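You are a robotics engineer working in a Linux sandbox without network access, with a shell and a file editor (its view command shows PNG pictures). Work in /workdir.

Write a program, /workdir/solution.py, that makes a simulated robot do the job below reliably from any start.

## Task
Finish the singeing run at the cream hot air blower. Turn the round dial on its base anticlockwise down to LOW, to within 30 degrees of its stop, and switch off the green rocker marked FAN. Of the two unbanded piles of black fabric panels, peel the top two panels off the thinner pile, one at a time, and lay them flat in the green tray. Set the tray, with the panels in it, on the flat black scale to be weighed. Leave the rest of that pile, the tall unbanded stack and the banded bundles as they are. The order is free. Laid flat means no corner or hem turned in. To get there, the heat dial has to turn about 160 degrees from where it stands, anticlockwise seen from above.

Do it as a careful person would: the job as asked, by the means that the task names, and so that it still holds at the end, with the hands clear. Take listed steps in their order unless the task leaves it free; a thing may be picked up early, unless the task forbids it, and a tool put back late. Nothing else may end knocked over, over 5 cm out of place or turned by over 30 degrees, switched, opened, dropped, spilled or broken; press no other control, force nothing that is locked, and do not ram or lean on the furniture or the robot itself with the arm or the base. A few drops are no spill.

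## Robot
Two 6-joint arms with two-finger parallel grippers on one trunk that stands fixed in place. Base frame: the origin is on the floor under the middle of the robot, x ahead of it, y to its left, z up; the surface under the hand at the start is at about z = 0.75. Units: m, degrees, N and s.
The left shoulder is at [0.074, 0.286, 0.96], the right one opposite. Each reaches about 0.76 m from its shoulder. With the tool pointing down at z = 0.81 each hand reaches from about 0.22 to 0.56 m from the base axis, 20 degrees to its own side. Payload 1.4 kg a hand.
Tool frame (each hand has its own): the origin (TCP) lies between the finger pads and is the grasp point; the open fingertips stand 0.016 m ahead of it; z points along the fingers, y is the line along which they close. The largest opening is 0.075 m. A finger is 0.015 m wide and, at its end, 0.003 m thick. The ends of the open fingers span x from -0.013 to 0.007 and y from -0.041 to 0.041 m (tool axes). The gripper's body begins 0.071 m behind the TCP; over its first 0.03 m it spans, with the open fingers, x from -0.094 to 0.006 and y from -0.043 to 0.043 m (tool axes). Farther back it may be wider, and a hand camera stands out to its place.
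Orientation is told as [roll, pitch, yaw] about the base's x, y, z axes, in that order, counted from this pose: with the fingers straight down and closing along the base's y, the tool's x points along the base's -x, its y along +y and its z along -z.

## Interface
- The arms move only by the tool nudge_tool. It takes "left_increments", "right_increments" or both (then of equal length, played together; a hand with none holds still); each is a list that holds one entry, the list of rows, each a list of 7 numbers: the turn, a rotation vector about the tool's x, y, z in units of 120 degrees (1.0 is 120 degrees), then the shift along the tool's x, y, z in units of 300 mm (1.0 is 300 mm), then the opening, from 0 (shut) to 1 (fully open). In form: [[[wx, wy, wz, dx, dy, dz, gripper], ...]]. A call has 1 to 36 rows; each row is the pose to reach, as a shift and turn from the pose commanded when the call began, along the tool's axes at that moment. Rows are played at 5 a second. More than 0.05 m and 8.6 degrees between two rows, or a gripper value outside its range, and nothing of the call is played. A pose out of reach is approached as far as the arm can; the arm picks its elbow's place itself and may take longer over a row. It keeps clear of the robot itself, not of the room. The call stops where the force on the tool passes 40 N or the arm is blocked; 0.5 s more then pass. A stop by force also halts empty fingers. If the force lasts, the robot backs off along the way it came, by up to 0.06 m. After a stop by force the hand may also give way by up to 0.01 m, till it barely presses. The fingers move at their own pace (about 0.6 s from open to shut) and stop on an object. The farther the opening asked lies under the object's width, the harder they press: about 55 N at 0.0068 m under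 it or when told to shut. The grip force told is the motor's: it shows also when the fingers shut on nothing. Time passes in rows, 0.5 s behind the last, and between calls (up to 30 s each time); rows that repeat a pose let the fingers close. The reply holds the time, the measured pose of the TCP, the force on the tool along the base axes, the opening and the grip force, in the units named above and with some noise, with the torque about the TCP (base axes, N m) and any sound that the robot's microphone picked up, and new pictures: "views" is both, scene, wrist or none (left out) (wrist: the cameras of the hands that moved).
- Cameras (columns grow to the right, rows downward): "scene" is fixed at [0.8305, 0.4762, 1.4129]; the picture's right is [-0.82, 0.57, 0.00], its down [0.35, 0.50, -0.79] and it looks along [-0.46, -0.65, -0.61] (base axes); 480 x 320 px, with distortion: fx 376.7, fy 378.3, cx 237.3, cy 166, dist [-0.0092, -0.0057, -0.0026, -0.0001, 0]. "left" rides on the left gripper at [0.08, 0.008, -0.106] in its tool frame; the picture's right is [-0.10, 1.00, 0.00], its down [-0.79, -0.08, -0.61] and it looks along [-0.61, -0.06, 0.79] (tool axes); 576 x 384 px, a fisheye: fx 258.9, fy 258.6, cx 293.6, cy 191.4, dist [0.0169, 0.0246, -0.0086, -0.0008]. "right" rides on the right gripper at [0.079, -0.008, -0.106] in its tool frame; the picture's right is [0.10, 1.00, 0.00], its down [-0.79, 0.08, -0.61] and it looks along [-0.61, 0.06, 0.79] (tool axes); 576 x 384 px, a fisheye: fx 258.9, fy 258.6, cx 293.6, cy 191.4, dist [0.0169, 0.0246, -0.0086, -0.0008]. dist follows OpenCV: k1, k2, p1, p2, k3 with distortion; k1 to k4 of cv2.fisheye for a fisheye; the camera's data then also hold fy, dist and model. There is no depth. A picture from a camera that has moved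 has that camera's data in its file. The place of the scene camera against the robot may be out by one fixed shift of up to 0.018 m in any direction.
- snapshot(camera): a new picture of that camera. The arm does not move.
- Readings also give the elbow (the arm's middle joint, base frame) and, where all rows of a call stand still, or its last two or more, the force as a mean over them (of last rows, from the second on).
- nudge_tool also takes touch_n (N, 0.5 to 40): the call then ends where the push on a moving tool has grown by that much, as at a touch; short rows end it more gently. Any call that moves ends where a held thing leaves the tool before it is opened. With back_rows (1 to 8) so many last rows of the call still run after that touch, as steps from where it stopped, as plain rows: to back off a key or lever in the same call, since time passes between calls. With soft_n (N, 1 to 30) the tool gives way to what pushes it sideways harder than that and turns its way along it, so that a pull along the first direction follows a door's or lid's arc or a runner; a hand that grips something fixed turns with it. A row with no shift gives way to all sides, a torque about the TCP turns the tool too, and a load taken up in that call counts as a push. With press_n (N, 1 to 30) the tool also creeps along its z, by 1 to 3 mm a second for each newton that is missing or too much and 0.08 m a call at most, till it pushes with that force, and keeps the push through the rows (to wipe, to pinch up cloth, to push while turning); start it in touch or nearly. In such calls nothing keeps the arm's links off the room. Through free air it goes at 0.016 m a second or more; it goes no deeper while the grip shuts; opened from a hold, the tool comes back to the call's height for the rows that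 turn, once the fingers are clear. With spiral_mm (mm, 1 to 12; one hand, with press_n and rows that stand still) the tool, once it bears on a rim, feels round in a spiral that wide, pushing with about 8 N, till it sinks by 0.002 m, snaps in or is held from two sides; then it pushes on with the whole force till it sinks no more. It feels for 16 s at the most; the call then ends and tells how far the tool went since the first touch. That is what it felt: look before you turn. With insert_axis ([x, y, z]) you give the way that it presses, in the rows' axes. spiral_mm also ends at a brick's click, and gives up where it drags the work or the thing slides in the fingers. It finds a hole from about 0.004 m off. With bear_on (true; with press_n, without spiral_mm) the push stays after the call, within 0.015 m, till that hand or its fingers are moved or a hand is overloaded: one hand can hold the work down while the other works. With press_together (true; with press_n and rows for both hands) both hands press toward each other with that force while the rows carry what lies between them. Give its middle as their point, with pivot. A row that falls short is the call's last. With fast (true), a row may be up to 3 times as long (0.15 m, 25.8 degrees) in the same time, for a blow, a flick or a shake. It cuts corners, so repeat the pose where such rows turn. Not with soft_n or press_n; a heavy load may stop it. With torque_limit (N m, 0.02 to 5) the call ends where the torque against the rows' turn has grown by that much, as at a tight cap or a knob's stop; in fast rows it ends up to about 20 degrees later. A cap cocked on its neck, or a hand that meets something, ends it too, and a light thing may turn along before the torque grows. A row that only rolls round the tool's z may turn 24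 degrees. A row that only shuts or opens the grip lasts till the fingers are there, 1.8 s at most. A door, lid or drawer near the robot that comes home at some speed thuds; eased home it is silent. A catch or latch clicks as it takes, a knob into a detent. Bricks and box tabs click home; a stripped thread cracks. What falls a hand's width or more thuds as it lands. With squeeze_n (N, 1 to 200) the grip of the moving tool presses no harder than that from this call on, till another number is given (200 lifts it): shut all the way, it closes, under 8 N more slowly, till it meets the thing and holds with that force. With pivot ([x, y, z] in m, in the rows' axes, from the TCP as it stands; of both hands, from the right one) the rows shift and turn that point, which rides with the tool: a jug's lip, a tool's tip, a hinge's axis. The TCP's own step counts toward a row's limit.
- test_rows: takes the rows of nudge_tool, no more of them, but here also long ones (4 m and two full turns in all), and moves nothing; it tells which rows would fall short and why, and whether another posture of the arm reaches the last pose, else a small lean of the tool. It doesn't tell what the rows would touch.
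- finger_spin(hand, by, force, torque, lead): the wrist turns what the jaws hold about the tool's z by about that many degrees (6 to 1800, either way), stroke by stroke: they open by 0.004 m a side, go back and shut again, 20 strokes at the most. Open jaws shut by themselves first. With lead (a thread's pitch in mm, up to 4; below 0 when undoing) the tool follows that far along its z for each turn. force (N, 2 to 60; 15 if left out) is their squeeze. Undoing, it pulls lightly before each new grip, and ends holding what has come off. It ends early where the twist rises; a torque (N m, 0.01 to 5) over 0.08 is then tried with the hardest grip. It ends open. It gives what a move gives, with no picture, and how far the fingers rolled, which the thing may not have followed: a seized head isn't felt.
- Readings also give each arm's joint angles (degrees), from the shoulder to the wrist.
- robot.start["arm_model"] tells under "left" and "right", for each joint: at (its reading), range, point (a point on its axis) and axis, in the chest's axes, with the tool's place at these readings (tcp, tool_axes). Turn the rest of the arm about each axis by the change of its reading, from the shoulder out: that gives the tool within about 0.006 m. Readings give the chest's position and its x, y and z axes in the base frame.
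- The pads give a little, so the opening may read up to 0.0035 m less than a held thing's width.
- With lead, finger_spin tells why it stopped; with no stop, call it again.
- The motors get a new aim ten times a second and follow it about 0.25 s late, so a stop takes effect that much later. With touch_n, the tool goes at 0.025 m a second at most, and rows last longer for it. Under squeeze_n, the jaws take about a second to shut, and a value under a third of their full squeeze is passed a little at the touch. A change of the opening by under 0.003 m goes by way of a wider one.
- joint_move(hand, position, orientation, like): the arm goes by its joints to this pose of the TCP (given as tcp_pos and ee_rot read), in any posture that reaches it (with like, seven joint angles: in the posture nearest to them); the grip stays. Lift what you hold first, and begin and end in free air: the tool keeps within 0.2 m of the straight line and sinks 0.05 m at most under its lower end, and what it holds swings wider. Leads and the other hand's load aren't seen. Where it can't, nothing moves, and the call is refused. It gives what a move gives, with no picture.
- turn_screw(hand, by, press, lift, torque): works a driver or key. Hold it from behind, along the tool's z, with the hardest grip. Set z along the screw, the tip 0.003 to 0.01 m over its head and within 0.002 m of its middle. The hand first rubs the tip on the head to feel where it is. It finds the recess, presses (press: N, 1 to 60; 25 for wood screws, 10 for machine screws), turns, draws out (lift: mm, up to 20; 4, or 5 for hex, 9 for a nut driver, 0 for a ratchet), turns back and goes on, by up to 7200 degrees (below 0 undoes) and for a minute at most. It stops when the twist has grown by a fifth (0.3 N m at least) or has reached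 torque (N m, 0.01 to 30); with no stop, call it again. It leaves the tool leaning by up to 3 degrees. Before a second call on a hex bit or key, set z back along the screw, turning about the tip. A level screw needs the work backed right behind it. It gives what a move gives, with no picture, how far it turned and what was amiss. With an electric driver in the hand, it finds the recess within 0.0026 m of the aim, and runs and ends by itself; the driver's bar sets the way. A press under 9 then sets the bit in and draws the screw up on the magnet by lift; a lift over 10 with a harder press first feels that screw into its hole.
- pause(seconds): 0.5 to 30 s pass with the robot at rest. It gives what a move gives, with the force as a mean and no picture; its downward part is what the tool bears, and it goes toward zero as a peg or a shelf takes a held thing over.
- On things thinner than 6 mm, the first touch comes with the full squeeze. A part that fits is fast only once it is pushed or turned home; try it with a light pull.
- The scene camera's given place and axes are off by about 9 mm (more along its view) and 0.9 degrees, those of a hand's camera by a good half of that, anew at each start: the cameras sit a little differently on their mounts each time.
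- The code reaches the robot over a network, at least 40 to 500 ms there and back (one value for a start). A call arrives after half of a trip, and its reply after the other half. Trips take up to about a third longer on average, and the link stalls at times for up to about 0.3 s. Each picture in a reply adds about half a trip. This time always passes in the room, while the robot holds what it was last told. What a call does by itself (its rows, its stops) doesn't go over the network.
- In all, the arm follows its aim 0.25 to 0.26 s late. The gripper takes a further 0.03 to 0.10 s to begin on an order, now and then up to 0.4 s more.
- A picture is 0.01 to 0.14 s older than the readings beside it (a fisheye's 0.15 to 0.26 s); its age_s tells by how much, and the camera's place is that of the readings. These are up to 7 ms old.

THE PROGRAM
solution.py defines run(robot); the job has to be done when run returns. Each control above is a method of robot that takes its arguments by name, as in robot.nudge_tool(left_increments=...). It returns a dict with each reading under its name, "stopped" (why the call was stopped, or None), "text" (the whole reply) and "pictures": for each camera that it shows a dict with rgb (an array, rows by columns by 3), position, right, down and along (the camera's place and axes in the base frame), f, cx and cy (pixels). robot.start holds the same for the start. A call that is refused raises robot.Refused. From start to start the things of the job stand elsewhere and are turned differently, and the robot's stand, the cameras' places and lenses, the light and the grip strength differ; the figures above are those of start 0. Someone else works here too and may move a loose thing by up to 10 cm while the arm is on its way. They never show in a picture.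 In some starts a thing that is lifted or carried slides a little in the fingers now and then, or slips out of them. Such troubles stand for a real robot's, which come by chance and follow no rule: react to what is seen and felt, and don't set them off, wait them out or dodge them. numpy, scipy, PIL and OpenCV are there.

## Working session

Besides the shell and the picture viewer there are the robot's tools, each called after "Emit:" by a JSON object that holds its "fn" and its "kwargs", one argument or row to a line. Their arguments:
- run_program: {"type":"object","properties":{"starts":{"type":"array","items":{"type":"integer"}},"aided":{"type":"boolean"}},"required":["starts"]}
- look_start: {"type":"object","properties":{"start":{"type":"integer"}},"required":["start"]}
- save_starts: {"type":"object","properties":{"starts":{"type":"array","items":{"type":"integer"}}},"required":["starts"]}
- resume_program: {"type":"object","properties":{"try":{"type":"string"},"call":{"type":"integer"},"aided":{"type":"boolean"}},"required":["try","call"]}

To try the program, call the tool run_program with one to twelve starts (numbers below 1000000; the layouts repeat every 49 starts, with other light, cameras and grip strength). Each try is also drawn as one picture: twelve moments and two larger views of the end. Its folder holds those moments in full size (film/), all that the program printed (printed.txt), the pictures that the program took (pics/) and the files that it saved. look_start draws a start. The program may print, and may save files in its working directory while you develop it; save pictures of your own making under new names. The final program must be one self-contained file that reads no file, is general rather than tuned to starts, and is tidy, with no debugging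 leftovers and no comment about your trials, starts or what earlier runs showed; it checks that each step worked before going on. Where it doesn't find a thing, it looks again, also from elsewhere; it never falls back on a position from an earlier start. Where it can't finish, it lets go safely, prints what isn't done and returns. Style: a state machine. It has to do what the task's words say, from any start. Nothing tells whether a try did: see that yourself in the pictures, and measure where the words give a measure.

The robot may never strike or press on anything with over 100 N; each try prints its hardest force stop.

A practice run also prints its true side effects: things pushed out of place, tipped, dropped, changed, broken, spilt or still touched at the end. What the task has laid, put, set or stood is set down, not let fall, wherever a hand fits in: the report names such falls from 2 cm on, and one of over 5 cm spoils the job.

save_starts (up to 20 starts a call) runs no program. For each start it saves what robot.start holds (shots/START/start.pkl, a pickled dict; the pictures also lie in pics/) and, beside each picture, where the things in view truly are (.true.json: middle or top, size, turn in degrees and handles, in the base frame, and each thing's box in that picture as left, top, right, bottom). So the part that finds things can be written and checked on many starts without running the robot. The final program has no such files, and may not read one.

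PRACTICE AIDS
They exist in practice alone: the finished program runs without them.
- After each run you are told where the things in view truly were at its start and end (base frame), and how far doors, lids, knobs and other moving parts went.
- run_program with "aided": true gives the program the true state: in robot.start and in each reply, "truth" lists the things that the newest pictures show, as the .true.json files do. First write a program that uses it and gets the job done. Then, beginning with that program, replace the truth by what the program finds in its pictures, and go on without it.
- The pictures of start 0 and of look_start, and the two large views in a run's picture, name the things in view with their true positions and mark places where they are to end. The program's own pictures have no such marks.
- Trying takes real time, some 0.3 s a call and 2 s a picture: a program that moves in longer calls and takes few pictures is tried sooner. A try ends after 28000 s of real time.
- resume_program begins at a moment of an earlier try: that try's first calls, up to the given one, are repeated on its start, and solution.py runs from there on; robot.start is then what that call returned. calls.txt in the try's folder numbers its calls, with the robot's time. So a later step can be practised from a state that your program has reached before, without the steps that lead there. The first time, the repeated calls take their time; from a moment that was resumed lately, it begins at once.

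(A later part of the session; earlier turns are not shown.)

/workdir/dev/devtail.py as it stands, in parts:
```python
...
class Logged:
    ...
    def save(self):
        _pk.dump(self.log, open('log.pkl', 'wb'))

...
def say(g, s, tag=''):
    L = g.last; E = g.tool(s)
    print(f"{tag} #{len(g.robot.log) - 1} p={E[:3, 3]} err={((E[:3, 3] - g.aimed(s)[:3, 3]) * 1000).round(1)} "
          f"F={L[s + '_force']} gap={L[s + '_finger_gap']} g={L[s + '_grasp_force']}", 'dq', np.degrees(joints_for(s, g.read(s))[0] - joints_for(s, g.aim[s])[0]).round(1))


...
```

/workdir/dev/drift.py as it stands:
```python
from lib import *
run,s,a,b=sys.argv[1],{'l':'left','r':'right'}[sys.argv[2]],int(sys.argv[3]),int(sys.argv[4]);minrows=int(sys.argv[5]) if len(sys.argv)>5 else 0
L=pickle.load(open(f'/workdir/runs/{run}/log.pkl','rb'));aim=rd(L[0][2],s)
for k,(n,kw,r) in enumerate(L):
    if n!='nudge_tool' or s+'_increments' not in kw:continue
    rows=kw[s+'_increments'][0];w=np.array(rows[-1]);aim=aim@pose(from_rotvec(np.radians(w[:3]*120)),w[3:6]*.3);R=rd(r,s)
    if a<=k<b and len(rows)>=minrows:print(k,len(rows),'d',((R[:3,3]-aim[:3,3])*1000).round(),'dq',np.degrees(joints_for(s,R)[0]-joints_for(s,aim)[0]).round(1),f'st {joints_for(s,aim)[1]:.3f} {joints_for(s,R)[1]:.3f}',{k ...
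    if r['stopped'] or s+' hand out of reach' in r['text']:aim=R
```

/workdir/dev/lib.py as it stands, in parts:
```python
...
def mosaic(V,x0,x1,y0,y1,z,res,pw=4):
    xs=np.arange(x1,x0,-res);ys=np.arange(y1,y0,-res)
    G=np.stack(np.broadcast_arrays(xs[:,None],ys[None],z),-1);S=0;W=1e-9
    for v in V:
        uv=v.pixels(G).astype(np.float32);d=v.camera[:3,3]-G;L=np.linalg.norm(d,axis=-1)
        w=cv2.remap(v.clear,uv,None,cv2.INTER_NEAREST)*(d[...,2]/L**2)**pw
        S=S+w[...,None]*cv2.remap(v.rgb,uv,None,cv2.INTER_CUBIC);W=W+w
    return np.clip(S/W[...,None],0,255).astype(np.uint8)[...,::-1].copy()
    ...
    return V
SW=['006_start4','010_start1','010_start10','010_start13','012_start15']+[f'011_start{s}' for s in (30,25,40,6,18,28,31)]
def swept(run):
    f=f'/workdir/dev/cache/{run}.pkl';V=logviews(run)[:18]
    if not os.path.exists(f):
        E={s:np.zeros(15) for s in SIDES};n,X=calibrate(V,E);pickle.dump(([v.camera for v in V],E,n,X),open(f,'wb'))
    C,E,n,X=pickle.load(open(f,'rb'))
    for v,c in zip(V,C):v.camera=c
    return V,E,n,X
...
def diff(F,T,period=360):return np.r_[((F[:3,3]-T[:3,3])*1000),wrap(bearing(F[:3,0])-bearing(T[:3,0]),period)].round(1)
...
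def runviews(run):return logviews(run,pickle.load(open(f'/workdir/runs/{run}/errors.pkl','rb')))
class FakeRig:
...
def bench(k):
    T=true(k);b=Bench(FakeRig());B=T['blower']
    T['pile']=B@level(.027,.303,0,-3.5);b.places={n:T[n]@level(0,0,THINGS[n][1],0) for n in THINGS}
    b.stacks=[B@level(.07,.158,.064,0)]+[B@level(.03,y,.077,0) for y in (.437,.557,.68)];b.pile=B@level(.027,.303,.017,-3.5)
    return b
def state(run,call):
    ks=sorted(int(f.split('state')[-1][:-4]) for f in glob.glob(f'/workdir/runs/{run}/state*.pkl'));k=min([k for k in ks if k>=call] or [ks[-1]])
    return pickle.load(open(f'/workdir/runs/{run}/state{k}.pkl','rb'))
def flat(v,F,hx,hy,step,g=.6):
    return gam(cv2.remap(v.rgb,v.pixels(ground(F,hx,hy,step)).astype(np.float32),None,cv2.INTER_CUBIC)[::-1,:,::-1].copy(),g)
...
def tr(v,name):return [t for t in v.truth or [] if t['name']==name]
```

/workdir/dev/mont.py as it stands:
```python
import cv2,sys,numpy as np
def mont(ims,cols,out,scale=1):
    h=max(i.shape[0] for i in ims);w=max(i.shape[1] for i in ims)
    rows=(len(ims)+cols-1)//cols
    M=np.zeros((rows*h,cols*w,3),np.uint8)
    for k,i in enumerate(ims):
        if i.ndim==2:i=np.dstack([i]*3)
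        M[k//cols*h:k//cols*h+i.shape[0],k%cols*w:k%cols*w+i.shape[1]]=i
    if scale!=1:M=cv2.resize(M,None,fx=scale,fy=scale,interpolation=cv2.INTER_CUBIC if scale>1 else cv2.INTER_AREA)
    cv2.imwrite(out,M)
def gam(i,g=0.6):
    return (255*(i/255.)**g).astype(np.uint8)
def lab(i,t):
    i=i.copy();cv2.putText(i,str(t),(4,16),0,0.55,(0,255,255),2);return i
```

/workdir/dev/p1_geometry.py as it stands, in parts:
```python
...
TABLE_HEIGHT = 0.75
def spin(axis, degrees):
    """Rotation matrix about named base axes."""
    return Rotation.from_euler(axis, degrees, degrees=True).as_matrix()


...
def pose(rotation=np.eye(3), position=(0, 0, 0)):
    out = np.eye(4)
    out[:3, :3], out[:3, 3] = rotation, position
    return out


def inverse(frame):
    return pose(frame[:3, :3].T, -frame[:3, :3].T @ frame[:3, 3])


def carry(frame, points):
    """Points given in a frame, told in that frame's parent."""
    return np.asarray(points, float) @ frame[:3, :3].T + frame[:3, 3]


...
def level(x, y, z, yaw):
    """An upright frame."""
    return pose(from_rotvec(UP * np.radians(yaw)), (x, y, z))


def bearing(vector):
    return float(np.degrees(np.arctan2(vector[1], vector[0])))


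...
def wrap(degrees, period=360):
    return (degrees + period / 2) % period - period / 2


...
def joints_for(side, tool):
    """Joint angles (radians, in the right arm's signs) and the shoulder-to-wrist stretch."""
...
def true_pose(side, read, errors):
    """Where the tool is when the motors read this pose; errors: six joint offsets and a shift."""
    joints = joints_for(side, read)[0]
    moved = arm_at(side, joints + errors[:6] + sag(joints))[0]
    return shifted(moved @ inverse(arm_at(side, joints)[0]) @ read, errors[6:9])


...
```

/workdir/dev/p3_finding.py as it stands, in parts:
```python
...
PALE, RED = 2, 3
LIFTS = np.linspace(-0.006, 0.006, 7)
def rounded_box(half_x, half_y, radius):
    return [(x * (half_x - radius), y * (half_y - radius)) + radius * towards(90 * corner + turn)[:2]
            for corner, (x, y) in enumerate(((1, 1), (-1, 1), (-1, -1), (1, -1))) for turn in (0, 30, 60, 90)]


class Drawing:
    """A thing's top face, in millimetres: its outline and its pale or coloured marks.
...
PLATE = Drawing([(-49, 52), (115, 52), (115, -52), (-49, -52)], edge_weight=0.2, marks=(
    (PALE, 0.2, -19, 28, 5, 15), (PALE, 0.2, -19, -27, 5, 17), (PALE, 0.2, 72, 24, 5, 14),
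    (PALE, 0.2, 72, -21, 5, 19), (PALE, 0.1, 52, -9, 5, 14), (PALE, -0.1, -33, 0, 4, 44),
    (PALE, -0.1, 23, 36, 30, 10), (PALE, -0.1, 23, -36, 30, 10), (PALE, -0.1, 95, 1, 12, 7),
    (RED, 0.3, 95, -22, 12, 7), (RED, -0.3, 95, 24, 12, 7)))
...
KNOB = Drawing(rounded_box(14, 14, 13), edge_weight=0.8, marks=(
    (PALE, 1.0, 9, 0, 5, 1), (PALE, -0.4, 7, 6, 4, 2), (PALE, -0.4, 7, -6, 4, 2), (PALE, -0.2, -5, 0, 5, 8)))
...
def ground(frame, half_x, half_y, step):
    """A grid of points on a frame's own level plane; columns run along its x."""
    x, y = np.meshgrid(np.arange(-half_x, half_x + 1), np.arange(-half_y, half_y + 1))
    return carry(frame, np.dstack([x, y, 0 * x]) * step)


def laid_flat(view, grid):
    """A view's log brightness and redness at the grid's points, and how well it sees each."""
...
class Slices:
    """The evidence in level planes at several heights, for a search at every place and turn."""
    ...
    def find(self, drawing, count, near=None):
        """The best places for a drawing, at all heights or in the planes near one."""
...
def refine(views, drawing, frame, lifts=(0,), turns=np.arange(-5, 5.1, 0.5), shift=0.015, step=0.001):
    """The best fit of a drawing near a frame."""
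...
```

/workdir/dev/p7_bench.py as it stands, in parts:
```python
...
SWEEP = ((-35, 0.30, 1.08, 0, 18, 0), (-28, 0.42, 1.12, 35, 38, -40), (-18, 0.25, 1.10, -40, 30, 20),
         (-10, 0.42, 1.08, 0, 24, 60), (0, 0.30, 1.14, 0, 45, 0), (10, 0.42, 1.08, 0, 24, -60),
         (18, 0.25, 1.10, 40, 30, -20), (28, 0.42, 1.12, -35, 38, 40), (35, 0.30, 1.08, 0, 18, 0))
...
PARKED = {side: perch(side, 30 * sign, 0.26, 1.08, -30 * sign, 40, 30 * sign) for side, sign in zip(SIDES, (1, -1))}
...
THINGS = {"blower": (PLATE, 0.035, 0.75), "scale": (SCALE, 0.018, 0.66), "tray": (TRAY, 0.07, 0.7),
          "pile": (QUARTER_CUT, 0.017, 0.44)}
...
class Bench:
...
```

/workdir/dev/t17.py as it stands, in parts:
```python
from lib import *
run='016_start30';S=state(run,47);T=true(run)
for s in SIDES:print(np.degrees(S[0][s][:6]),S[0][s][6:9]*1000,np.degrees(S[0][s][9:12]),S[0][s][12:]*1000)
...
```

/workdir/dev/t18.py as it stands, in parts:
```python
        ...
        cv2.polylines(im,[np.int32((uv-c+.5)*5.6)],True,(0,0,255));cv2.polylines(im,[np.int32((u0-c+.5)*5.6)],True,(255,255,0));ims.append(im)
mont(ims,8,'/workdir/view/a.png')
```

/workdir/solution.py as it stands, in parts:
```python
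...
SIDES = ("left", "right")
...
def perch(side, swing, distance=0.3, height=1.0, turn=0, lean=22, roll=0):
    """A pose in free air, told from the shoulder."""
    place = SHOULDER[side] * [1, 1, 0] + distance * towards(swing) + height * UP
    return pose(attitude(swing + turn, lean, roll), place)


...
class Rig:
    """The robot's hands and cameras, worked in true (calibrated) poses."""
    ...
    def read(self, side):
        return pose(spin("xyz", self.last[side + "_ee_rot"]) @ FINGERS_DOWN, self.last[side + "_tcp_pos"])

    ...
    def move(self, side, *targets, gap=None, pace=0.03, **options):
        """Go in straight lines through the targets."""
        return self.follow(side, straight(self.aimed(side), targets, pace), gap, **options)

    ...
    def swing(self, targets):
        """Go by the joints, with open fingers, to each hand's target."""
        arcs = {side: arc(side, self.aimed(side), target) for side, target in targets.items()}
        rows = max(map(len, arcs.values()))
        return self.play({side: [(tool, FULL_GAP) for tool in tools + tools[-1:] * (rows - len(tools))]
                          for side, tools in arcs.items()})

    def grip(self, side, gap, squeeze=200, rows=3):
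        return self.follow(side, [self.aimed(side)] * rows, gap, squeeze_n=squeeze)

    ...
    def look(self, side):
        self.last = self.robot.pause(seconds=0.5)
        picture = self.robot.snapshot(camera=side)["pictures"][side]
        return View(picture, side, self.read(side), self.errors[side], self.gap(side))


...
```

```bash
cd /workdir/dev; python3 drift.py 016_start27 r 200 275; python3 calls.py 016_start27 r 205 240 d
```

```text
202 19 d [-1. -0.  3.] dq [-0.2 -0.4 -0.1  0.6 -0.8  0. ] st 0.444 0.444  
205 20 d [1. 0. 5.] dq [-0.2 -0.7  0.2 -0.2 -0.6 -0.4] st 0.444 0.444  
206 1 d [1. 0. 5.] dq [-0.1 -0.8  0.4 -0.4 -0.5 -0.3] st 0.442 0.441  
207 3 d [-0.  0.  6.] dq [ 0.1 -0.9  0.4  0.2  0.2  0. ] st 0.446 0.445  
208 1 d [-2. -0.  7.] dq [ 0.1 -1.3  1.  -0.1  0.1  0. ] st 0.448 0.445  
209 1 d [-1.  0.  7.] dq [ 0.1 -1.2  0.7  0.   0.1 -0. ] st 0.449 0.447  
210 3 d [-0.  0.  7.] dq [ 0.1 -0.8  0.1  0.6  0.4  0. ] st 0.449 0.449 {'squeeze_n': 20} 
211 7 d [1. 0. 6.] dq [ 0.2 -0.6 -0.3  0.7  0.8  0.4] st 0.393 0.394  
212 1 d [ 2. -2.  7.] dq [-0.1 -0.6 -0.3  0.4  0.5  0.1] st 0.393 0.394 {'squeeze_n': 200} 
213 6 d [ 3. -1.  7.] dq [-0.3 -1.   0.3 -0.4 -0.5 -0.2] st 0.449 0.448  
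214 1 d [ 7. -1.  9.] dq [-0.2 -0.1 -1.4  0.1  0.  -0.3] st 0.445 0.448  
215 1 d [10. -1. 10.] dq [-0.2  0.1 -1.8 -0.3  0.8 -0.4] st 0.440 0.444  
216 1 d [10. -2. 11.] dq [-0.2 -0.1 -1.4 -0.6  0.9 -0.5] st 0.438 0.441  
217 3 d [11.  1. 11.] dq [-0.  -0.4 -0.6 -1.8  0.6 -0.3] st 0.438 0.439 {'squeeze_n': 20} 
218 7 d [11.  2. 10.] dq [ 0.1  0.1 -1.3 -1.1  0.6  1.1] st 0.382 0.386  
219 1 d [11.  2. 11.] dq [ 0.1  0.  -1.3 -1.2  0.7  1.2] st 0.382 0.386 {'squeeze_n': 200} OUT
220 6 d [ 0. -2. 11.] dq [ 0.1 -3.2  5.5 -6.4  1.  -0.5] st 0.438 0.424  
221 1 d [-2. -3. 10.] dq [ 0.1 -3.5  6.  -5.9  1.2 -0.5] st 0.447 0.433  
222 1 d [-2. -3. 10.] dq [ 0.1 -3.3  5.7 -5.7  1.3 -0.4] st 0.450 0.437  
223 3 d [-0. -2. 10.] dq [ 0.2 -2.9  4.7 -5.   1.5 -0.1] st 0.450 0.439 {'squeeze_n': 20} 
224 7 d [ 1. -2.  9.] dq [ 0.2 -1.7  3.3 -4.9  1.7  0.7] st 0.394 0.384  
225 1 d [ 1. -2. 10.] dq [ 0.3 -1.8  3.4 -5.1  1.9  0.6] st 0.394 0.384 {'squeeze_n': 200} OUT
226 6 d [ 5. -2. 10.] dq [ 0.2 -2.8  5.8 -8.4  2.  -0.4] st 0.450 0.436  
227 1 d [10. -3. 10.] dq [ 0.1 -1.8  4.1 -8.2  2.4 -0.7] st 0.442 0.432  
228 1 d [11. -3. 10.] dq [ 0.1 -1.6  3.8 -8.1  2.5 -0.7] st 0.437 0.428  
229 3 d [11. -0. 10.] dq [ 0.2 -1.7  4.  -8.3  2.1  0.2] st 0.437 0.428 {'squeeze_n': 20} 
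230 7 d [12.  1.  9.] dq [ 0.  -0.3  3.  -8.9  0.9  1.1] st 0.381 0.372  
231 1 d [12.  3.  9.] dq [ 0.2 -0.3  3.  -9.1  0.8  0.3] st 0.381 0.372 {'squeeze_n': 200} 
232 6 d [ 6. -2. 10.] dq [ 0.2 -2.4  5.  -8.1  1.9 -0.7] st 0.437 0.425  
233 1 d [ 4. -2.  9.] dq [ 0.3 -2.7  5.5 -7.8  2.  -0.4] st 0.441 0.428  
234 1 d [ 4. -1.  9.] dq [ 0.3 -2.5  5.3 -7.8  1.9 -0.4] st 0.443 0.431  
235 3 d [ 5. -1.  9.] dq [ 0.3 -2.3  4.9 -7.6  1.8 -0.1] st 0.443 0.432 {'squeeze_n': 20} 
236 7 d [ 6. -0.  7.] dq [ 0.2 -0.8  3.4 -7.5  1.4  0.5] st 0.387 0.377  
237 1 d [ 7. -0. 10.] dq [ 0.3 -1.   3.3 -7.4  2.   0.6] st 0.387 0.378 {'squeeze_n': 200} OUT
238 2 d [ -6.  -1. -20.] dq [  0.1   0.9   6.3 -10.3   0.3   0.1] st 0.377 0.357  
239 16 d [-18.  -1. -27.] dq [ 0.3 -2.4 10.8 -8.9 -0.1  0.3] st 0.447 0.421  
242 3 d [-17.  -1. -27.] dq [ 0.3 -2.2 10.6 -8.9 -0.   0.3] st 0.447 0.421  
245 26 d [-23.   5. -30.] dq [ 1.  -1.1  8.7 -6.7 -0.1  0.6] st 0.409 0.383  
248 6 d [-21.   2. -29.] dq [ 0.4 -0.3  7.9 -7.2 -0.6 -0.1] st 0.429 0.408  
249 3 d [-15.   4. -17.] dq [ 0.5 -0.5  7.  -7.9 -0.5  0.2] st 0.428 0.410  
250 1 d [-18.   3. -22.] dq [ 0.5 -1.   8.4 -8.1 -0.2  0.3] st 0.442 0.421  
251 1 d [-18.   2. -22.] dq [ 0.4 -1.3  9.  -8.4 -0.2  0.3] st 0.446 0.424  
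252 2 d [-16.   2. -20.] dq [ 0.4 -1.1  8.1 -7.9 -0.3  0.3] st 0.446 0.426  
253 3 d [ -9.   4. -11.] dq [ 0.5 -0.7  6.5 -8.5 -0.2  0.3] st 0.439 0.423  
254 3 d [-3.  5. -1.] dq [  0.4  -0.6   6.  -10.1  -0.3   0.5] st 0.433 0.417  
255 3 d [ 0.  6. -5.] dq [  0.4   0.8   5.1 -11.4  -0.4   0.9] st 0.421 0.407  
256 4 d [-24.   1. -46.] dq [ 0.4  0.9  9.2 -8.5 -0.3  0.4] st 0.436 0.413  
257 1 d [-22.   1. -44.] dq [ 0.4  1.   8.5 -8.  -0.3  0.6] st 0.436 0.415 {'squeeze_n': 200} 
258 31 d [-21.   1. -27.] dq [ 0.7 -2.5 10.8 -8.3  0.1  0.4] st 0.447 0.420  
261 26 d [-22.   2. -28.] dq [ 0.7 -1.4  9.1 -7.2 -0.4  0. ] st 0.409 0.383  
264 23 d [-16.  -2. -33.] dq [-4.2 -3.4  8.7 -2.5 -2.7 -4.2] st 0.354 0.324  
266 19 d [-13.  -6. -32.] dq [-4.7 -2.1  8.9 -5.8 -5.3 -0. ] st 0.386 0.358  
205 344s n20 [ 608.7 -226.8  810.2] l45 s0.6 [-3 -2  3] g50.0/0 60.0 12.0  
206 345s n1 [ 606.9 -227.3  805.2] l45 s0.7 [3 1 2] g50.0/0 60.0 12.0  
207 346s n3 [ 619.6 -243.4  785.2] l45 s0.2 [-10  -4   1] g50.0/0 60.0 12.0  
208 347s n1 [ 620.1 -243.7  785.1] l45 s0.3 [-6 -2  1] g50.0/0 60.0 12.0  
209 348s n1 [ 622.5 -242.7  784.8] l45 s0.4 [-6 -2  2] g50.0/0 60.0 12.0  
210 350s n3 [ 622.7 -242.6  784.6] l45 s0.0 [-6 -2  2] g29.6/18 59.9 12.0  
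211 352s n7 [ 625.6 -240.8  784. ] l45 s-0.2 [0 2 4] g29.6/18 27.8 12.0  
212 353s n1 [ 627.  -242.4  784.9] l46 s0.0 [1 1 2] g49.7/0 27.8 12.0  
213 355s n6 [ 625.9 -243.8  784.8] l45 s1.0 [-9 -4  2] g49.7/0 27.8 12.0  
214 356s n1 [ 626.2 -242.7  785.4] l46 s1.0 [5 1 2] g49.7/0 27.8 12.0  
215 356s n1 [ 624.4 -243.9  785.6] l46 s1.1 [7 1 1] g49.7/0 27.8 12.0  
216 357s n1 [ 621.7 -244.1  785.4] l47 s1.1 [6 2 2] g49.6/0 27.8 12.0  
217 360s n3 [ 622.6 -240.8  785.5] l47 s2.1 [3 1 1] g29.7/20 24.0 12.0  
218 362s n7 [ 624.5 -238.1  784.7] l47 s1.4 [7 1 0] g29.8/20 -7.0 12.0  
219 363s n1 [ 624.8 -237.4  785.4] l47 s1.6 [0 0 1] g49.7/0 -7.0 12.0  
220 365s n6 [ 612.7 -244.3  785.1] l48 s2.8 [-7 -3  3] g50.0/0 -4.4 12.0  
221 366s n1 [ 619.2 -243.9  784.7] l47 s2.3 [-5 -2  4] g49.7/0 -4.4 12.0  
222 366s n1 [ 622.6 -243.7  784.7] l48 s2.2 [-10  -3   4] g49.7/0 -4.4 12.0  
223 369s n3 [ 624.  -242.9  784.5] l48 s2.1 [-4 -1  4] g29.4/20 -4.5 12.0  
224 371s n7 [ 627.2 -240.5  784. ] l49 s1.0 [6 2 2] g29.5/20 -35.4 12.0  
225 372s n1 [ 627.1 -240.3  785. ] l49 s0.8 [-1  0  0] g49.6/0 -35.6 12.0  
226 374s n6 [ 630.4 -242.7  784.7] l49 s3.7 [-8 -4  6] g49.4/0 -35.6 12.0  
227 375s n1 [ 627.4 -243.5  785. ] l49 s3.8 [4 1 5] g49.4/0 -35.6 12.0  
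228 376s n1 [ 622.9 -244.   785. ] l49 s3.8 [4 1 4] g49.4/0 -35.6 12.0  
229 378s n3 [ 623.4 -241.2  784.7] l49 s4.8 [2 2 5] g29.6/21 -38.7 12.0  
230 380s n7 [ 625.4 -237.4  784.2] l51 s3.2 [4 2 3] g29.7/21 -69.7 12.0  
231 381s n1 [ 625.6 -235.7  784. ] l51 s2.7 [4 0 3] g49.6/0 -69.7 12.0  
232 382s n6 [ 618.2 -242.7  784.8] l49 s3.7 [-3 -1  6] g49.6/0 -69.7 12.0  
233 383s n1 [ 619.7 -243.2  784.5] l49 s3.4 [-8 -3  6] g49.6/0 -69.7 12.0  
234 384s n1 [ 622.8 -242.4  784.5] l49 s3.4 [-7 -3  5] g49.6/0 -69.7 12.0  
235 386s n3 [ 623.7 -242.1  784.1] l49 s3.6 [-1  0  6] g29.2/20 -70.6 12.0  
236 388s n7 [ 625.8 -239.7  783.1] l50 s1.7 [0 1 6] g29.4/20 -101.6 12.0  
237 390s n1 [ 626.9 -239.9  785.8] l50 s1.6 [1 1 1] g50.6/0 -101.4 12.0  
238 391s n2 [ 596.9 -236.   785.3] l48 s1.3 [ 7  2 -2] g50.6/0 -101.4 12.0  
239 395s n16 [ 606.7 -215.8  818.8] l0 s-25.4 [-5 -2  1] g74.9/0 -101.4 12.0  
```

```bash
cd /workdir/dev; cat > ex10.py <<'E'
def run(robot):
    r = Logged(robot); g = Rig(r)
    _sys.stdout = open('out.txt', 'w')
    def jm(s):
        try:
            t=g.last['time_s']; g.aim[s] = g.read(s)
            g.last = r.joint_move(hand=s, position=g.last[s+'_tcp_pos'], orientation=g.last[s+'_ee_rot'], like=g.last[s+'_joint angles'])
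            print('jm', g.last['time_s']-t, {k:v for k,v in g.last.items() if k not in r.start and k!='text'})
        except r.Refused as e: print('refused', e)
    try:
        A={s:perch(s,0,.3,1.08,0,25) for s in SIDES}
        g.swing(A); [say(g,s,'A') for s in SIDES]
        for s in SIDES: jm(s); say(g,s,'jm')
        g.swing({s:perch(s,30,.4,1.05,0,25) for s in SIDES}); [say(g,s,'B') for s in SIDES]
        g.swing(A); [say(g,s,'A') for s in SIDES]
        g.swing({'left':perch('left',60,.4,1.05,0,25),'right':perch('right',-30,.3,1.15,0,0)}); [say(g,s,'halt') for s in SIDES]
        for s in SIDES: jm(s); say(g,s,'jm')
        g.swing(A); [say(g,s,'A') for s in SIDES]
        g.grip('left',0,25)
        g.move('left',perch('left',0,.75,1.08,0,25)); say(g,'left','halt')
        jm('left'); say(g,'left','jm')
        g.move('left',A['left']); say(g,'left','A')
        print(r.test_rows(left_increments=[[[0,0,0,0,0,0,1]]])['text'])
        print(r.test_rows(left_increments=[[[0,0,0,0,0,3,1]]])['text'])
        g.swing({'left': perch('left', 100, .25, 1.3, 0, 90), 'right': perch('right', -115, .25, 1.3, 0, 90)})
        g.look('left'); g.look('right')
    finally:
        r.save(); _sys.stdout.flush()
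E
cat p[1-9]_*.py devtail.py ex10.py > ../solution.py
```

```text
(no output)
```

Emit:
{"fn": "run_program", "kwargs": {
  "starts": [0]
}}

```text
start 0: the program ran to its end; ended at 35 s after 20 calls; force stops 0; side effects: none; picture: runs/017_start0/film.png
truly, at the start (base frame, m): heat dial middle [0.618, -0.29, 0.797], turned to 60.0 degrees (shut -110.0, open 110.0); black quarter panel middle [0.649, 0.002, 0.767], its own corners [[0.569, 0.055, 0.767], [0.557, -0.028, 0.767], [0.728, -0.049, 0.767], [0.709, 0.016, 0.767]], 100% lying open; done tray top [0.4, -0.248, 0.754], turned -4.0 degrees; black quarter panel middle [0.652, 0.001, 0.765], its own corners [[0.568, 0.046, 0.765], [0.564, -0.038, 0.765], [0.737, -0.042, 0.765], [0.711, 0.021, 0.765]], 100% lying open; green tray middle [0.4, -0.248, 0.785], turned -4.0 degrees; kitchen scale pan top [0.438, 0.15, 0.768], turned -90.0 degrees; fan switch middle [0.712, -0.266, 0.788], turned to 12.0 degrees (shut -12.0, open 12.0); kitchen scale tare button middle [0.334, 0.095, 0.769], slid to -0.0 (shut 0.0, open 0.002); kitchen scale middle [0.42, 0.15, 0.759], turned -90.0 degrees; banded black bundle middle [0.65, 0.147, 0.788], turned -90.0 degrees
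truly, at the end (base frame, m): heat dial middle [0.618, -0.29, 0.797], turned to 60.0 degrees (shut -110.0, open 110.0); black quarter panel middle [0.649, 0.002, 0.767], its own corners [[0.569, 0.055, 0.767], [0.557, -0.028, 0.767], [0.728, -0.049, 0.767], [0.709, 0.016, 0.767]], 100% lying open; done tray top [0.4, -0.248, 0.754], turned -4.0 degrees; black quarter panel middle [0.652, 0.001, 0.765], its own corners [[0.568, 0.046, 0.765], [0.564, -0.038, 0.765], [0.737, -0.042, 0.765], [0.711, 0.021, 0.765]], 100% lying open; green tray middle [0.4, -0.248, 0.785], turned -4.0 degrees; kitchen scale pan top [0.438, 0.15, 0.768], turned -90.0 degrees; fan switch middle [0.712, -0.266, 0.788], turned to 12.0 degrees (shut -12.0, open 12.0)
truly, parts that move: heat dial turns from -110 (shut) to 110 (open) degrees: 60 at the start, 60 to 60 on the way, 60 at the end; fan switch turns from -12 (shut) to 12 (open) degrees: 12 at the start, 12 to 12 on the way, 12 at the end; kitchen scale tare button slides from 0 (shut) to 2 (open) mm: -0 at the start, -0 to -0 on the way, -0 at the end
```

```bash
cd /workdir/dev; cat $(ls -d ../runs/* | tail -1)/out.txt | cut -c1-420
```

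```text
A #1 p=[0.3601 0.2994 1.0786] err=[ 0.1 -0.6 -1.4] F=[-0.6, -0.8, -0.5] gap=0.0748 g=0.1 dq [-0.2  0.4 -0.2  0.3 -0.3 -0.5]
A #1 p=[ 0.3584 -0.2988  1.075 ] err=[-1.6  1.2 -5. ] F=[1.4, 0.7, -1.4] gap=0.0748 g=0.1 dq [0.2 0.3 0.7 0.1 0.1 0.1]
jm 1.2000000000000002 {}
jm #2 p=[0.3601 0.2993 1.0785] err=[-0.  -0.1 -0.1] F=[1.4, -0.2, -1.3] gap=0.0748 g=0.1 dq [-0. -0.  0. -0. -0. -0.]
jm 1.0999999999999996 {}
jm #3 p=[ 0.3586 -0.2987  1.0751] err=[ 0.2  0.1 -0. ] F=[-0.3, 0.5, -0.7] gap=0.0748 g=0.0 dq [-0.  -0.1  0.1 -0.1 -0.1 -0. ]
B #4 p=[0.4044 0.498  1.0503] err=[-2.  -2.   0.3] F=[3.8, 0.7, 2.8] gap=0.0748 g=0.2 dq [-0.2 -0.6  0.6  0.  -0.2 -0.1]
B #4 p=[ 0.4036 -0.1003  1.0505] err=[-2.8 -0.3  0.5] F=[-4.3, -1.9, -3.1] gap=0.0748 g=0.0 dq [ 0.1 -0.5  0.5  0.1 -0.   0.4]
A #5 p=[0.3629 0.3013 1.0801] err=[2.9 1.3 0.1] F=[0.0, 1.1, -0.5] gap=0.0748 g=0.0 dq [ 0.3  0.4 -0.4 -0.3  0.2  0.2]
A #5 p=[ 0.3613 -0.3002  1.0792] err=[ 1.3 -0.2 -0.8] F=[-2.8, 0.5, -2.7] gap=0.0748 g=0.1 dq [ 0.   0.3 -0.1 -0.1  0.  -0.3]
      # 6 {'right hand out of reach, approached as far as the arm can': 'row 2 (row 2: joint 4 at its end (1 is at the shoulder); short by 0.009 m and 2.0 degrees)'}
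halt #6 p=[0.369  0.3492 1.0766] err=[ 109.  -297.2   26.6] F=[-0.6, -0.4, -1.0] gap=0.0748 g=0.1 dq [-50.9 -17.7  14.    4.    0.    0.1]
halt #6 p=[ 0.3636 -0.3451  1.1063] err=[0. 0. 0.] F=[-1.1, 0.8, 0.2] gap=0.0748 g=0.0 dq [0. 0. 0. 0. 0. 0.]
jm 1.200000000000001 {}
jm #7 p=[0.3689 0.3491 1.0767] err=[-0.1 -0.1  0.1] F=[0.7, -1.0, 0.0] gap=0.0748 g=0.0 dq [-0.1 -0.  -0.   0.  -0.1  0. ]
jm 1.299999999999999 {}
jm #8 p=[ 0.3637 -0.3453  1.1065] err=[0.1 0.1 0.2] F=[-0.7, 0.5, 1.2] gap=0.0748 g=0.1 dq [ 0.  -0.1  0.  -0.1 -0.  -0.1]
A #9 p=[0.3635 0.3009 1.0793] err=[ 3.5  0.9 -0.7] F=[3.0, 1.4, 2.7] gap=0.0748 g=0.1 dq [ 0.2  0.8 -0.6 -0.1  0.1 -0.1]
A #9 p=[ 0.3597 -0.3018  1.0799] err=[-0.3 -1.8 -0.1] F=[-1.2, -0.3, -1.5] gap=0.0748 g=0.1 dq [-0.3  0.4 -0.5  0.6 -0.  -0. ]
      # 11 {'left hand out of reach, approached as far as the arm can': 'row 6 (row 6: joint 4 at its end (1 is at the shoulder); short by 0.017 m and 0.0 degrees)'}
halt #11 p=[0.5146 0.3005 1.0796] err=[0. 0. 0.] F=[-7.7, 0.5, -6.4] gap=0.0 g=9.5 dq [0. 0. 0. 0. 0. 0.]
jm 1.0999999999999979 {}
jm #12 p=[0.5155 0.3011 1.0749] err=[ 0.9  0.6 -4.7] F=[5.7, 0.6, 2.7] gap=0.0 g=9.3 dq [ 0.1 -0.1  1.3 -0.7 -0.  -0. ]
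A #13 p=[0.3617 0.3004 1.0787] err=[ 1.7  0.4 -1.3] F=[4.7, 0.8, 3.9] gap=0.0 g=9.4 dq [ 0.1  0.6 -0.4  0.1 -0.1 -0.1]
every row is in reach
left hand would fall short: row 1 (row 1: the arm is stretched; short by 0.291 m and 0.0 degrees; no clear posture reaches the last pose from here)
```

```bash
cd /workdir/dev; cat > t20.py <<'E'
from lib import *
for k in (30,15):
    b=bench(k);print(k,{n:p[:3,3].round(3) for n,p in b.places.items()})
for run in ('016_start30','011_start30','012_start15'):
    V,E,n,X=swept(run);b=Bench(FakeRig());b.views=V;t=time.time()
    slices = Slices(V, TABLE_HEIGHT + np.arange(0.007, 0.08, 0.01));T=bench(int(run.split('start')[1])).places
    for name in ("blower", "scale", "tray"):
        drawing, height, least = THINGS[name]
        fs=[refine(V, drawing, f.frame, LIFTS) for f in slices.find(drawing, 2, TABLE_HEIGHT + height)]
        print(run,name,[(round(f.score,2),diff(f.frame,T[name],180 if name=='tray' else 360)) for f in fs])
V,E,n,X=swept('016_start30')
cv2.imwrite('/workdir/view/a.png',gam(mosaic(V,-.1,.9,-.5,.9,.76,.002),.7))
E
python3 t20.py
```

```text
30 {'blower': array([0.607, 0.267, 0.785]), 'scale': array([0.156, 0.438, 0.768]), 'tray': array([0.378, 0.194, 0.82 ]), 'pile': array([0.412, 0.5  , 0.767])}
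15 {'blower': array([ 0.303, -0.571,  0.785]), 'scale': array([ 0.474, -0.12 ,  0.768]), 'tray': array([ 0.316, -0.279,  0.82 ]), 'pile': array([ 0.536, -0.376,  0.767])}
016_start30 blower [(1.22, array([-3.6,  1.8, -2. ,  0. ])), (0.57, array([-417.3, -184.9,   -8. ,  -22.5]))]
016_start30 scale [(0.46, array([ 230.8, -245.5,   -7. ,  -69. ])), (0.45, array([ 502., -130.,   13., -170.]))]
016_start30 tray [(0.93, array([-1.3,  1.5, -1. , -0. ])), (0.43, array([ 59.9, -26.7,  -1. ,  -1. ]))]
011_start30 blower [(1.2, array([-2.9,  1.8, -4. ,  0. ])), (0.59, array([-377.3, -109.6,   -4. ,  -72.5]))]
011_start30 scale [(0.46, array([ 232.6, -246.3,  -11. ,  -69. ])), (0.44, array([ 503.4, -129.8,   11. , -170. ]))]
011_start30 tray [(0.93, array([-0.9,  2.4, -1. , -0. ])), (0.45, array([ 59.9, -26.7,  -3. ,  -1. ]))]
012_start15 blower [(1.17, array([-7.6,  1.9,  4. , -0.5])), (0.52, array([  48. ,  455.8,   -8. , -121. ]))]
012_start15 scale [(1.1, array([-3. , -0.5, -3. , -0.5])), (0.47, array([-144.5, -164.7,  -17. , -162. ]))]
012_start15 tray [(0.73, array([-4.5, -0.3,  3. , -0.5])), (0.4, array([ 75.7, -38.6,   1. ,  -0. ]))]
```

View /workdir/view/a.png

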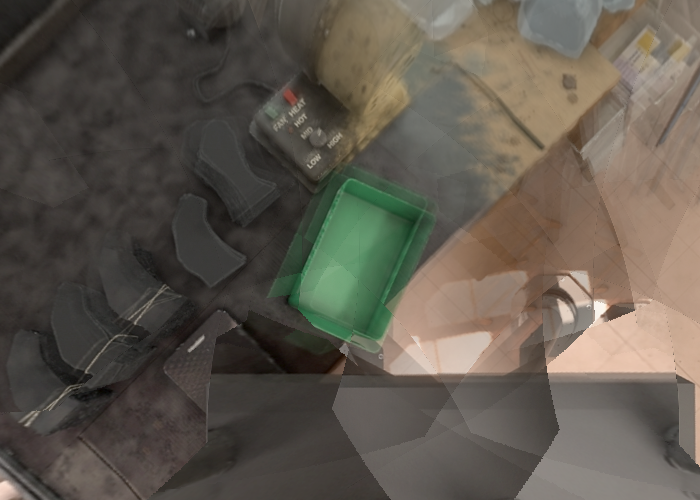

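```bash
cd /workdir/dev; cat > t21.py <<'E'
from lib import *
import copy
V,E,n,X=swept('016_start30');v0=V[0];assert v0.side=='left'
M=inverse(true_pose('left',v0.read,E['left']))@v0.camera
b=bench(30);S=b.places['scale'];G=ground(S,11,8,.01)
def cov(T):
    v=copy.copy(v0);v.camera=T@M;s=laid_flat(v,G)[2];return s
out=[]
for sw,d,h,tn,ln,rl in itertools.product((0,30,50,70,90,110),(.26,.32,.38),(1.0,1.04),(-40,0,40),(0,10,20),(-90,-45,0,45,90)):
    T=perch('left',sw,d,h,tn,ln,rl);q,st=joints_for('left',T)
    if abs(q[3])>np.radians(78) or abs(q[5])>np.radians(105):continue
    s=cov(T);out.append((s.mean(),(s>0).mean(),(sw,d,h,tn,ln,rl),np.degrees(q[3])))
for sw in (0,30,50,70,90,110):
    for o in sorted([o for o in out if o[2][0]==sw],reverse=True)[:4]:print('%.2f %.2f'%o[:2],o[2],round(o[3]))
for r in SWEEP:print(np.degrees(joints_for('left',perch('left',*r))[0]).round())
print(np.degrees(joints_for('left',PARKED['left'])[0]))
for f in glob.glob('/workdir/dev/cache/*.pkl'):
    E=pickle.load(open(f,'rb'))[1];print(np.degrees([E[s][3] for s in SIDES]).round(1),end=' ')
E
python3 t21.py
```

```text
0.25 0.55 (0, 0.26, 1.0, -40, 20, -90) 66
0.24 0.59 (0, 0.26, 1.0, -40, 10, -90) 73
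0.23 0.65 (0, 0.32, 1.0, -40, 10, -90) 74
0.22 0.55 (0, 0.26, 1.0, 0, 10, -45) 71
0.43 0.64 (30, 0.26, 1.0, 0, 20, 90) 61
0.42 0.71 (30, 0.32, 1.0, 0, 20, 90) 57
0.41 0.79 (30, 0.32, 1.0, 0, 10, 90) 69
0.40 0.63 (30, 0.26, 1.0, 0, 10, 90) 70
0.50 0.76 (50, 0.26, 1.0, 0, 20, 90) 61
0.49 0.80 (50, 0.26, 1.0, 0, 10, 90) 70
0.49 0.85 (50, 0.32, 1.0, 0, 20, 90) 57
0.48 0.77 (50, 0.26, 1.0, -40, 10, 45) 73
0.44 0.80 (70, 0.26, 1.0, -40, 20, 45) 66
0.43 0.71 (70, 0.32, 1.0, 40, 20, 90) 65
0.43 0.81 (70, 0.26, 1.0, -40, 10, 45) 73
0.42 0.68 (70, 0.32, 1.0, 0, 20, -90) 57
0.37 0.76 (90, 0.32, 1.0, 40, 20, 90) 65
0.34 0.65 (90, 0.26, 1.0, 40, 20, 90) 66
0.34 0.78 (90, 0.32, 1.0, 40, 10, 90) 74
0.33 0.68 (90, 0.26, 1.0, 40, 10, 90) 73
0.27 0.73 (110, 0.32, 1.0, 40, 20, 90) 65
0.24 0.73 (110, 0.32, 1.0, 40, 10, 90) 74
0.23 0.69 (110, 0.32, 1.04, 40, 20, 90) 74
0.23 0.57 (110, 0.26, 1.0, 40, 20, 90) 66
[-35.   3.  77.  81.  90.   0.]
[-31.  13.  63.  73.  68. -72.]
[-13. -14.  90.  82. 111.  61.]
[-16.  21.  59.  76.  88.  55.]
[  0. -17.  90.  62.  90.   0.]
[ 16.  21.  59.  76.  92. -55.]
[ 13. -14.  90.  82.  69. -61.]
[ 31.  13.  63.  73. 112.  72.]
[35.  3. 77. 81. 90. -0.]
[ 36.219 -25.25  107.035  64.119 112.322  59.295]
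[1.6 1.3] [0.6 1.5] [-3.5 -2.6] [-0.3  1.1] [-2.1  3.6] [-0.4  4. ] [-3.3 -1. ] [0.7 3.2] [ 6.  -0.1] [-0.5  4.1] [2.3 2.5] [1.3 1.9] [ 1. -0.] [2.7 2.9] 
```

```bash
cd /workdir/dev; cat > t22.py <<'E'
from lib import *
D=Drawing(rounded_box(11,6.5,0.5))
for run in ('015_start2','015_start9','016_start27','016_start32'):
    V=runviews(run);P0=state(run,46)[1]['blower']
    for v in V[18:]:
        c=carry(inverse(P0),v.camera[:3,3])
        if np.linalg.norm(c)>.24 or not tr(v,'fan switch'):continue
        p=refine([v],PLATE,P0);q=refine([v],PLATE,P0,LIFTS)
        if p.score<.5:continue
        o=''
        for P in (p.frame,q.frame):
            o+=' | '+' '.join('%.2f'%refine([v],D,P@pose(spin('y',a),(.094,.024,.001))@level(0,0,.0055,0),turns=(0,),shift=.002,step=.0005).score for a in (-12,12))
            top=P@level(0,0,.02,0);k=refine([v], KNOB, top, turns=range(-180, 180, 3), shift=0.003, step=0.0005);L=inverse(top)@k.frame
            o+=' k %.2f e%.0f '%(k.score,wrap(110-bearing(L[:3,0])-(tr(v,'heat dial')[0]['now']+110)))+str((L[:2,3]*1000).round(1))
        print(run[-7:],v.call,v.side[0],c.round(2),f'{p.score:.2f} {q.score:.2f} z{P0[2,3]*1000-785:.0f},{q.frame[2,3]*1000-785:.0f}',tr(v,'fan switch')[0]['now'],o)
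E
python3 t22.py
```

```text
_start2 315 r [-0.05 -0.06  0.19] 1.12 1.15 z-2,2 12.0  | 0.63 0.80 k 0.98 e-9 [0. 0.] | 0.64 0.80 k 0.98 e-9 [0. 0.]
_start2 341 r [-0.05 -0.06  0.19] 1.12 1.12 z-2,-2 12.0  | 0.56 0.80 k 1.07 e-2 [ 1.5 -0.5] | 0.56 0.80 k 1.07 e-2 [ 1.5 -0.5]
_start2 366 r [-0.05 -0.06  0.19] 1.15 1.15 z-2,2 12.0  | 0.56 0.82 k 1.03 e1 [1.  0.5] | 0.56 0.83 k 1.03 e1 [1. 0.]
_start9 372 r [-0.05 -0.06  0.18] 1.18 1.18 z-2,-2 12.0  | 0.57 0.80 k 1.04 e-6 [ 0.5 -0.5] | 0.57 0.80 k 1.04 e-6 [ 0.5 -0.5]
_start9 400 r [-0.04 -0.06  0.19] 1.11 1.11 z-2,-2 12.0  | 0.63 0.80 k 1.05 e-1 [1. 0.] | 0.63 0.80 k 1.05 e-1 [1. 0.]
start27 204 r [-0.03 -0.05  0.18] 0.92 0.96 z-4,0 12.0  | 0.52 0.80 k 1.11 e-3 [0. 0.] | 0.53 0.81 k 1.10 e-6 [ 0.5 -0.5]
start27 241 r [-0.04 -0.05  0.15] 0.88 0.92 z-4,0 12.0  | 0.42 0.72 k 0.97 e5 [0.5 0. ] | 0.43 0.82 k 0.96 e5 [1. 0.]
start27 244 r [-0.04 -0.05  0.15] 0.85 0.90 z-4,0 12.0  | 0.36 0.72 k 0.97 e2 [ 1.  -0.5] | 0.47 0.83 k 0.96 e5 [1. 0.]
start27 247 r [-0.1   0.13  0.1 ] 0.65 0.65 z-4,-4 12.0  | 0.29 0.49 k 0.65 e173 [-0.   1.5] | 0.29 0.49 k 0.65 e173 [-0.   1.5]
start27 260 r [-0.04 -0.05  0.15] 0.87 0.91 z-4,0 -12.0  | 0.85 0.43 k 0.94 e11 [-1.  0.] | 0.86 0.40 k 0.94 e11 [-0.5 -1. ]
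start27 263 r [-0.1   0.12  0.1 ] 0.67 0.67 z-4,-4 -12.0  | 0.51 0.27 k 0.64 e179 [-1.  2.] | 0.51 0.27 k 0.64 e179 [-1.  2.]
start32 178 r [-0.04 -0.05  0.17] 0.98 0.98 z0,0 12.0  | 0.58 0.83 k 1.00 e-12 [-0.5 -1.5] | 0.58 0.83 k 1.00 e-12 [-0.5 -1.5]
start32 222 r [-0.04 -0.05  0.18] 0.97 0.97 z0,2 12.0  | 0.57 0.80 k 1.02 e4 [1. 0.] | 0.58 0.81 k 1.02 e4 [ 0.5 -0.5]
start32 238 r [-0.04 -0.05  0.18] 0.98 0.98 z0,0 12.0  | 0.57 0.81 k 1.00 e4 [ 0.  -0.5] | 0.57 0.81 k 1.00 e4 [ 0.  -0.5]
start32 241 r [-0.04 -0.05  0.18] 0.96 0.97 z0,2 12.0  | 0.60 0.83 k 1.02 e4 [ 0.  -0.5] | 0.60 0.83 k 1.01 e4 [0.5 0. ]
start32 244 r [-0.06  0.14  0.13] 0.92 0.92 z0,0 12.0  | 0.33 0.63 k 0.73 e7 [0.5 0.5] | 0.33 0.63 k 0.73 e7 [0.5 0.5]
start32 262 r [-0.03 -0.04  0.18] 0.99 0.99 z0,2 -12.0  | 0.84 0.55 k 1.05 e7 [-0.5 -0.5] | 0.84 0.58 k 1.04 e7 [0. 0.]
start32 265 r [-0.06  0.13  0.13] 0.95 0.95 z0,0 -12.0  | 0.55 0.20 k 0.71 e7 [-0.5  0.5] | 0.55 0.20 k 0.71 e7 [-0.5  0.5]
```

```bash
cd /workdir/dev; cat > t23.py <<'E'
from lib import *
PT=Drawing(rounded_box(14, 14, 13), edge_weight=0, marks=((PALE, 1.0, 9, 0, 5, 1), (PALE, -0.4, 7, 6, 4, 2), (PALE, -0.4, 7, -6, 4, 2), (PALE, -0.2, -5, 0, 5, 8)))
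ims=[]
for run in ('015_start2','015_start9','016_start27','016_start32'):
    V=runviews(run);P0=state(run,46)[1]['blower']
    for v in V[18:]:
        c=carry(inverse(P0),v.camera[:3,3])
        if np.linalg.norm(c)>.24 or not tr(v,'fan switch') or c[1]>0:continue
        P=refine([v],PLATE,P0,LIFTS).frame
        o=''
        for D,h,sh in ((KNOB,.02,.003),(PT,.02,0),(PT,.021,0),(PT,.022,0),(PT,.023,0),(PT,.022,.001),(PT,.022,.003)):
            top=P@level(0,0,h,0);k=refine([v], D, top, turns=range(-180, 180, 2), shift=sh, step=0.0005);L=inverse(top)@k.frame
            o+=' | %.2f e%3.0f'%(k.score,wrap(110-bearing(L[:3,0])-(tr(v,'heat dial')[0]['now']+110)))
        print(run[-7:],v.call,'%4.0f'%tr(v,'heat dial')[0]['now'],o);ims.append(flat(v,P@level(0,0,.021,0),50,50,.0005))
mont(ims,7,'/workdir/view/a.png',1.5)
E
python3 t23.py
```

```text
_start2 315   60  | 0.98 e -8 | 0.33 e -8 | 0.34 e -6 | 0.34 e -4 | 0.34 e -2 | 0.36 e  4 | 0.36 e-56
_start2 341  -25  | 1.07 e -1 | 0.41 e  5 | 0.42 e  7 | 0.43 e  7 | 0.43 e  9 | 0.44 e  7 | 0.55 e 31
_start2 366 -100  | 1.03 e  2 | 0.39 e  8 | 0.37 e  6 | 0.35 e  4 | 0.33 e  2 | 0.42 e -0 | 0.42 e -8
_start9 372   60  | 1.04 e -6 | 0.40 e -8 | 0.41 e -6 | 0.41 e -2 | 0.42 e  0 | 0.42 e  2 | 0.42 e  2
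_start9 400  -98  | 1.05 e  0 | 0.46 e  4 | 0.45 e  4 | 0.44 e  2 | 0.42 e  0 | 0.47 e  0 | 0.47 e  0
start27 204   60  | 1.11 e -8 | 0.41 e -8 | 0.40 e -6 | 0.40 e -4 | 0.39 e -2 | 0.41 e -4 | 0.41 e -4
start27 241 -101  | 0.96 e  5 | 0.33 e 11 | 0.30 e  9 | 0.26 e  7 | 0.23 e  5 | 0.36 e  3 | 0.36 e -3
start27 244 -101  | 0.96 e  5 | 0.33 e  9 | 0.32 e  9 | 0.27 e  5 | 0.26 e  3 | 0.38 e  1 | 0.39 e -1
start27 260 -101  | 0.94 e 11 | 0.25 e  7 | 0.22 e  5 | 0.19 e  3 | 0.18 e  1 | 0.28 e -1 | 0.41 e113
start32 178   60  | 1.00 e-14 | 0.37 e -4 | 0.36 e -2 | 0.36 e  0 | 0.35 e  2 | 0.37 e -4 | 0.43 e-46
start32 222  -85  | 1.02 e  5 | 0.37 e  7 | 0.33 e  7 | 0.32 e  5 | 0.29 e  5 | 0.40 e -1 | 0.42 e -5
start32 238 -106  | 1.01 e  2 | 0.37 e  4 | 0.35 e  2 | 0.32 e  0 | 0.31 e -2 | 0.41 e -4 | 0.41 e -4
start32 241 -106  | 1.01 e  2 | 0.35 e  8 | 0.33 e  6 | 0.31 e  4 | 0.29 e  2 | 0.40 e  0 | 0.40 e  0
start32 262 -106  | 1.04 e  8 | 0.36 e  8 | 0.34 e  6 | 0.31 e  4 | 0.29 e  4 | 0.39 e  0 | 0.40 e -2
```

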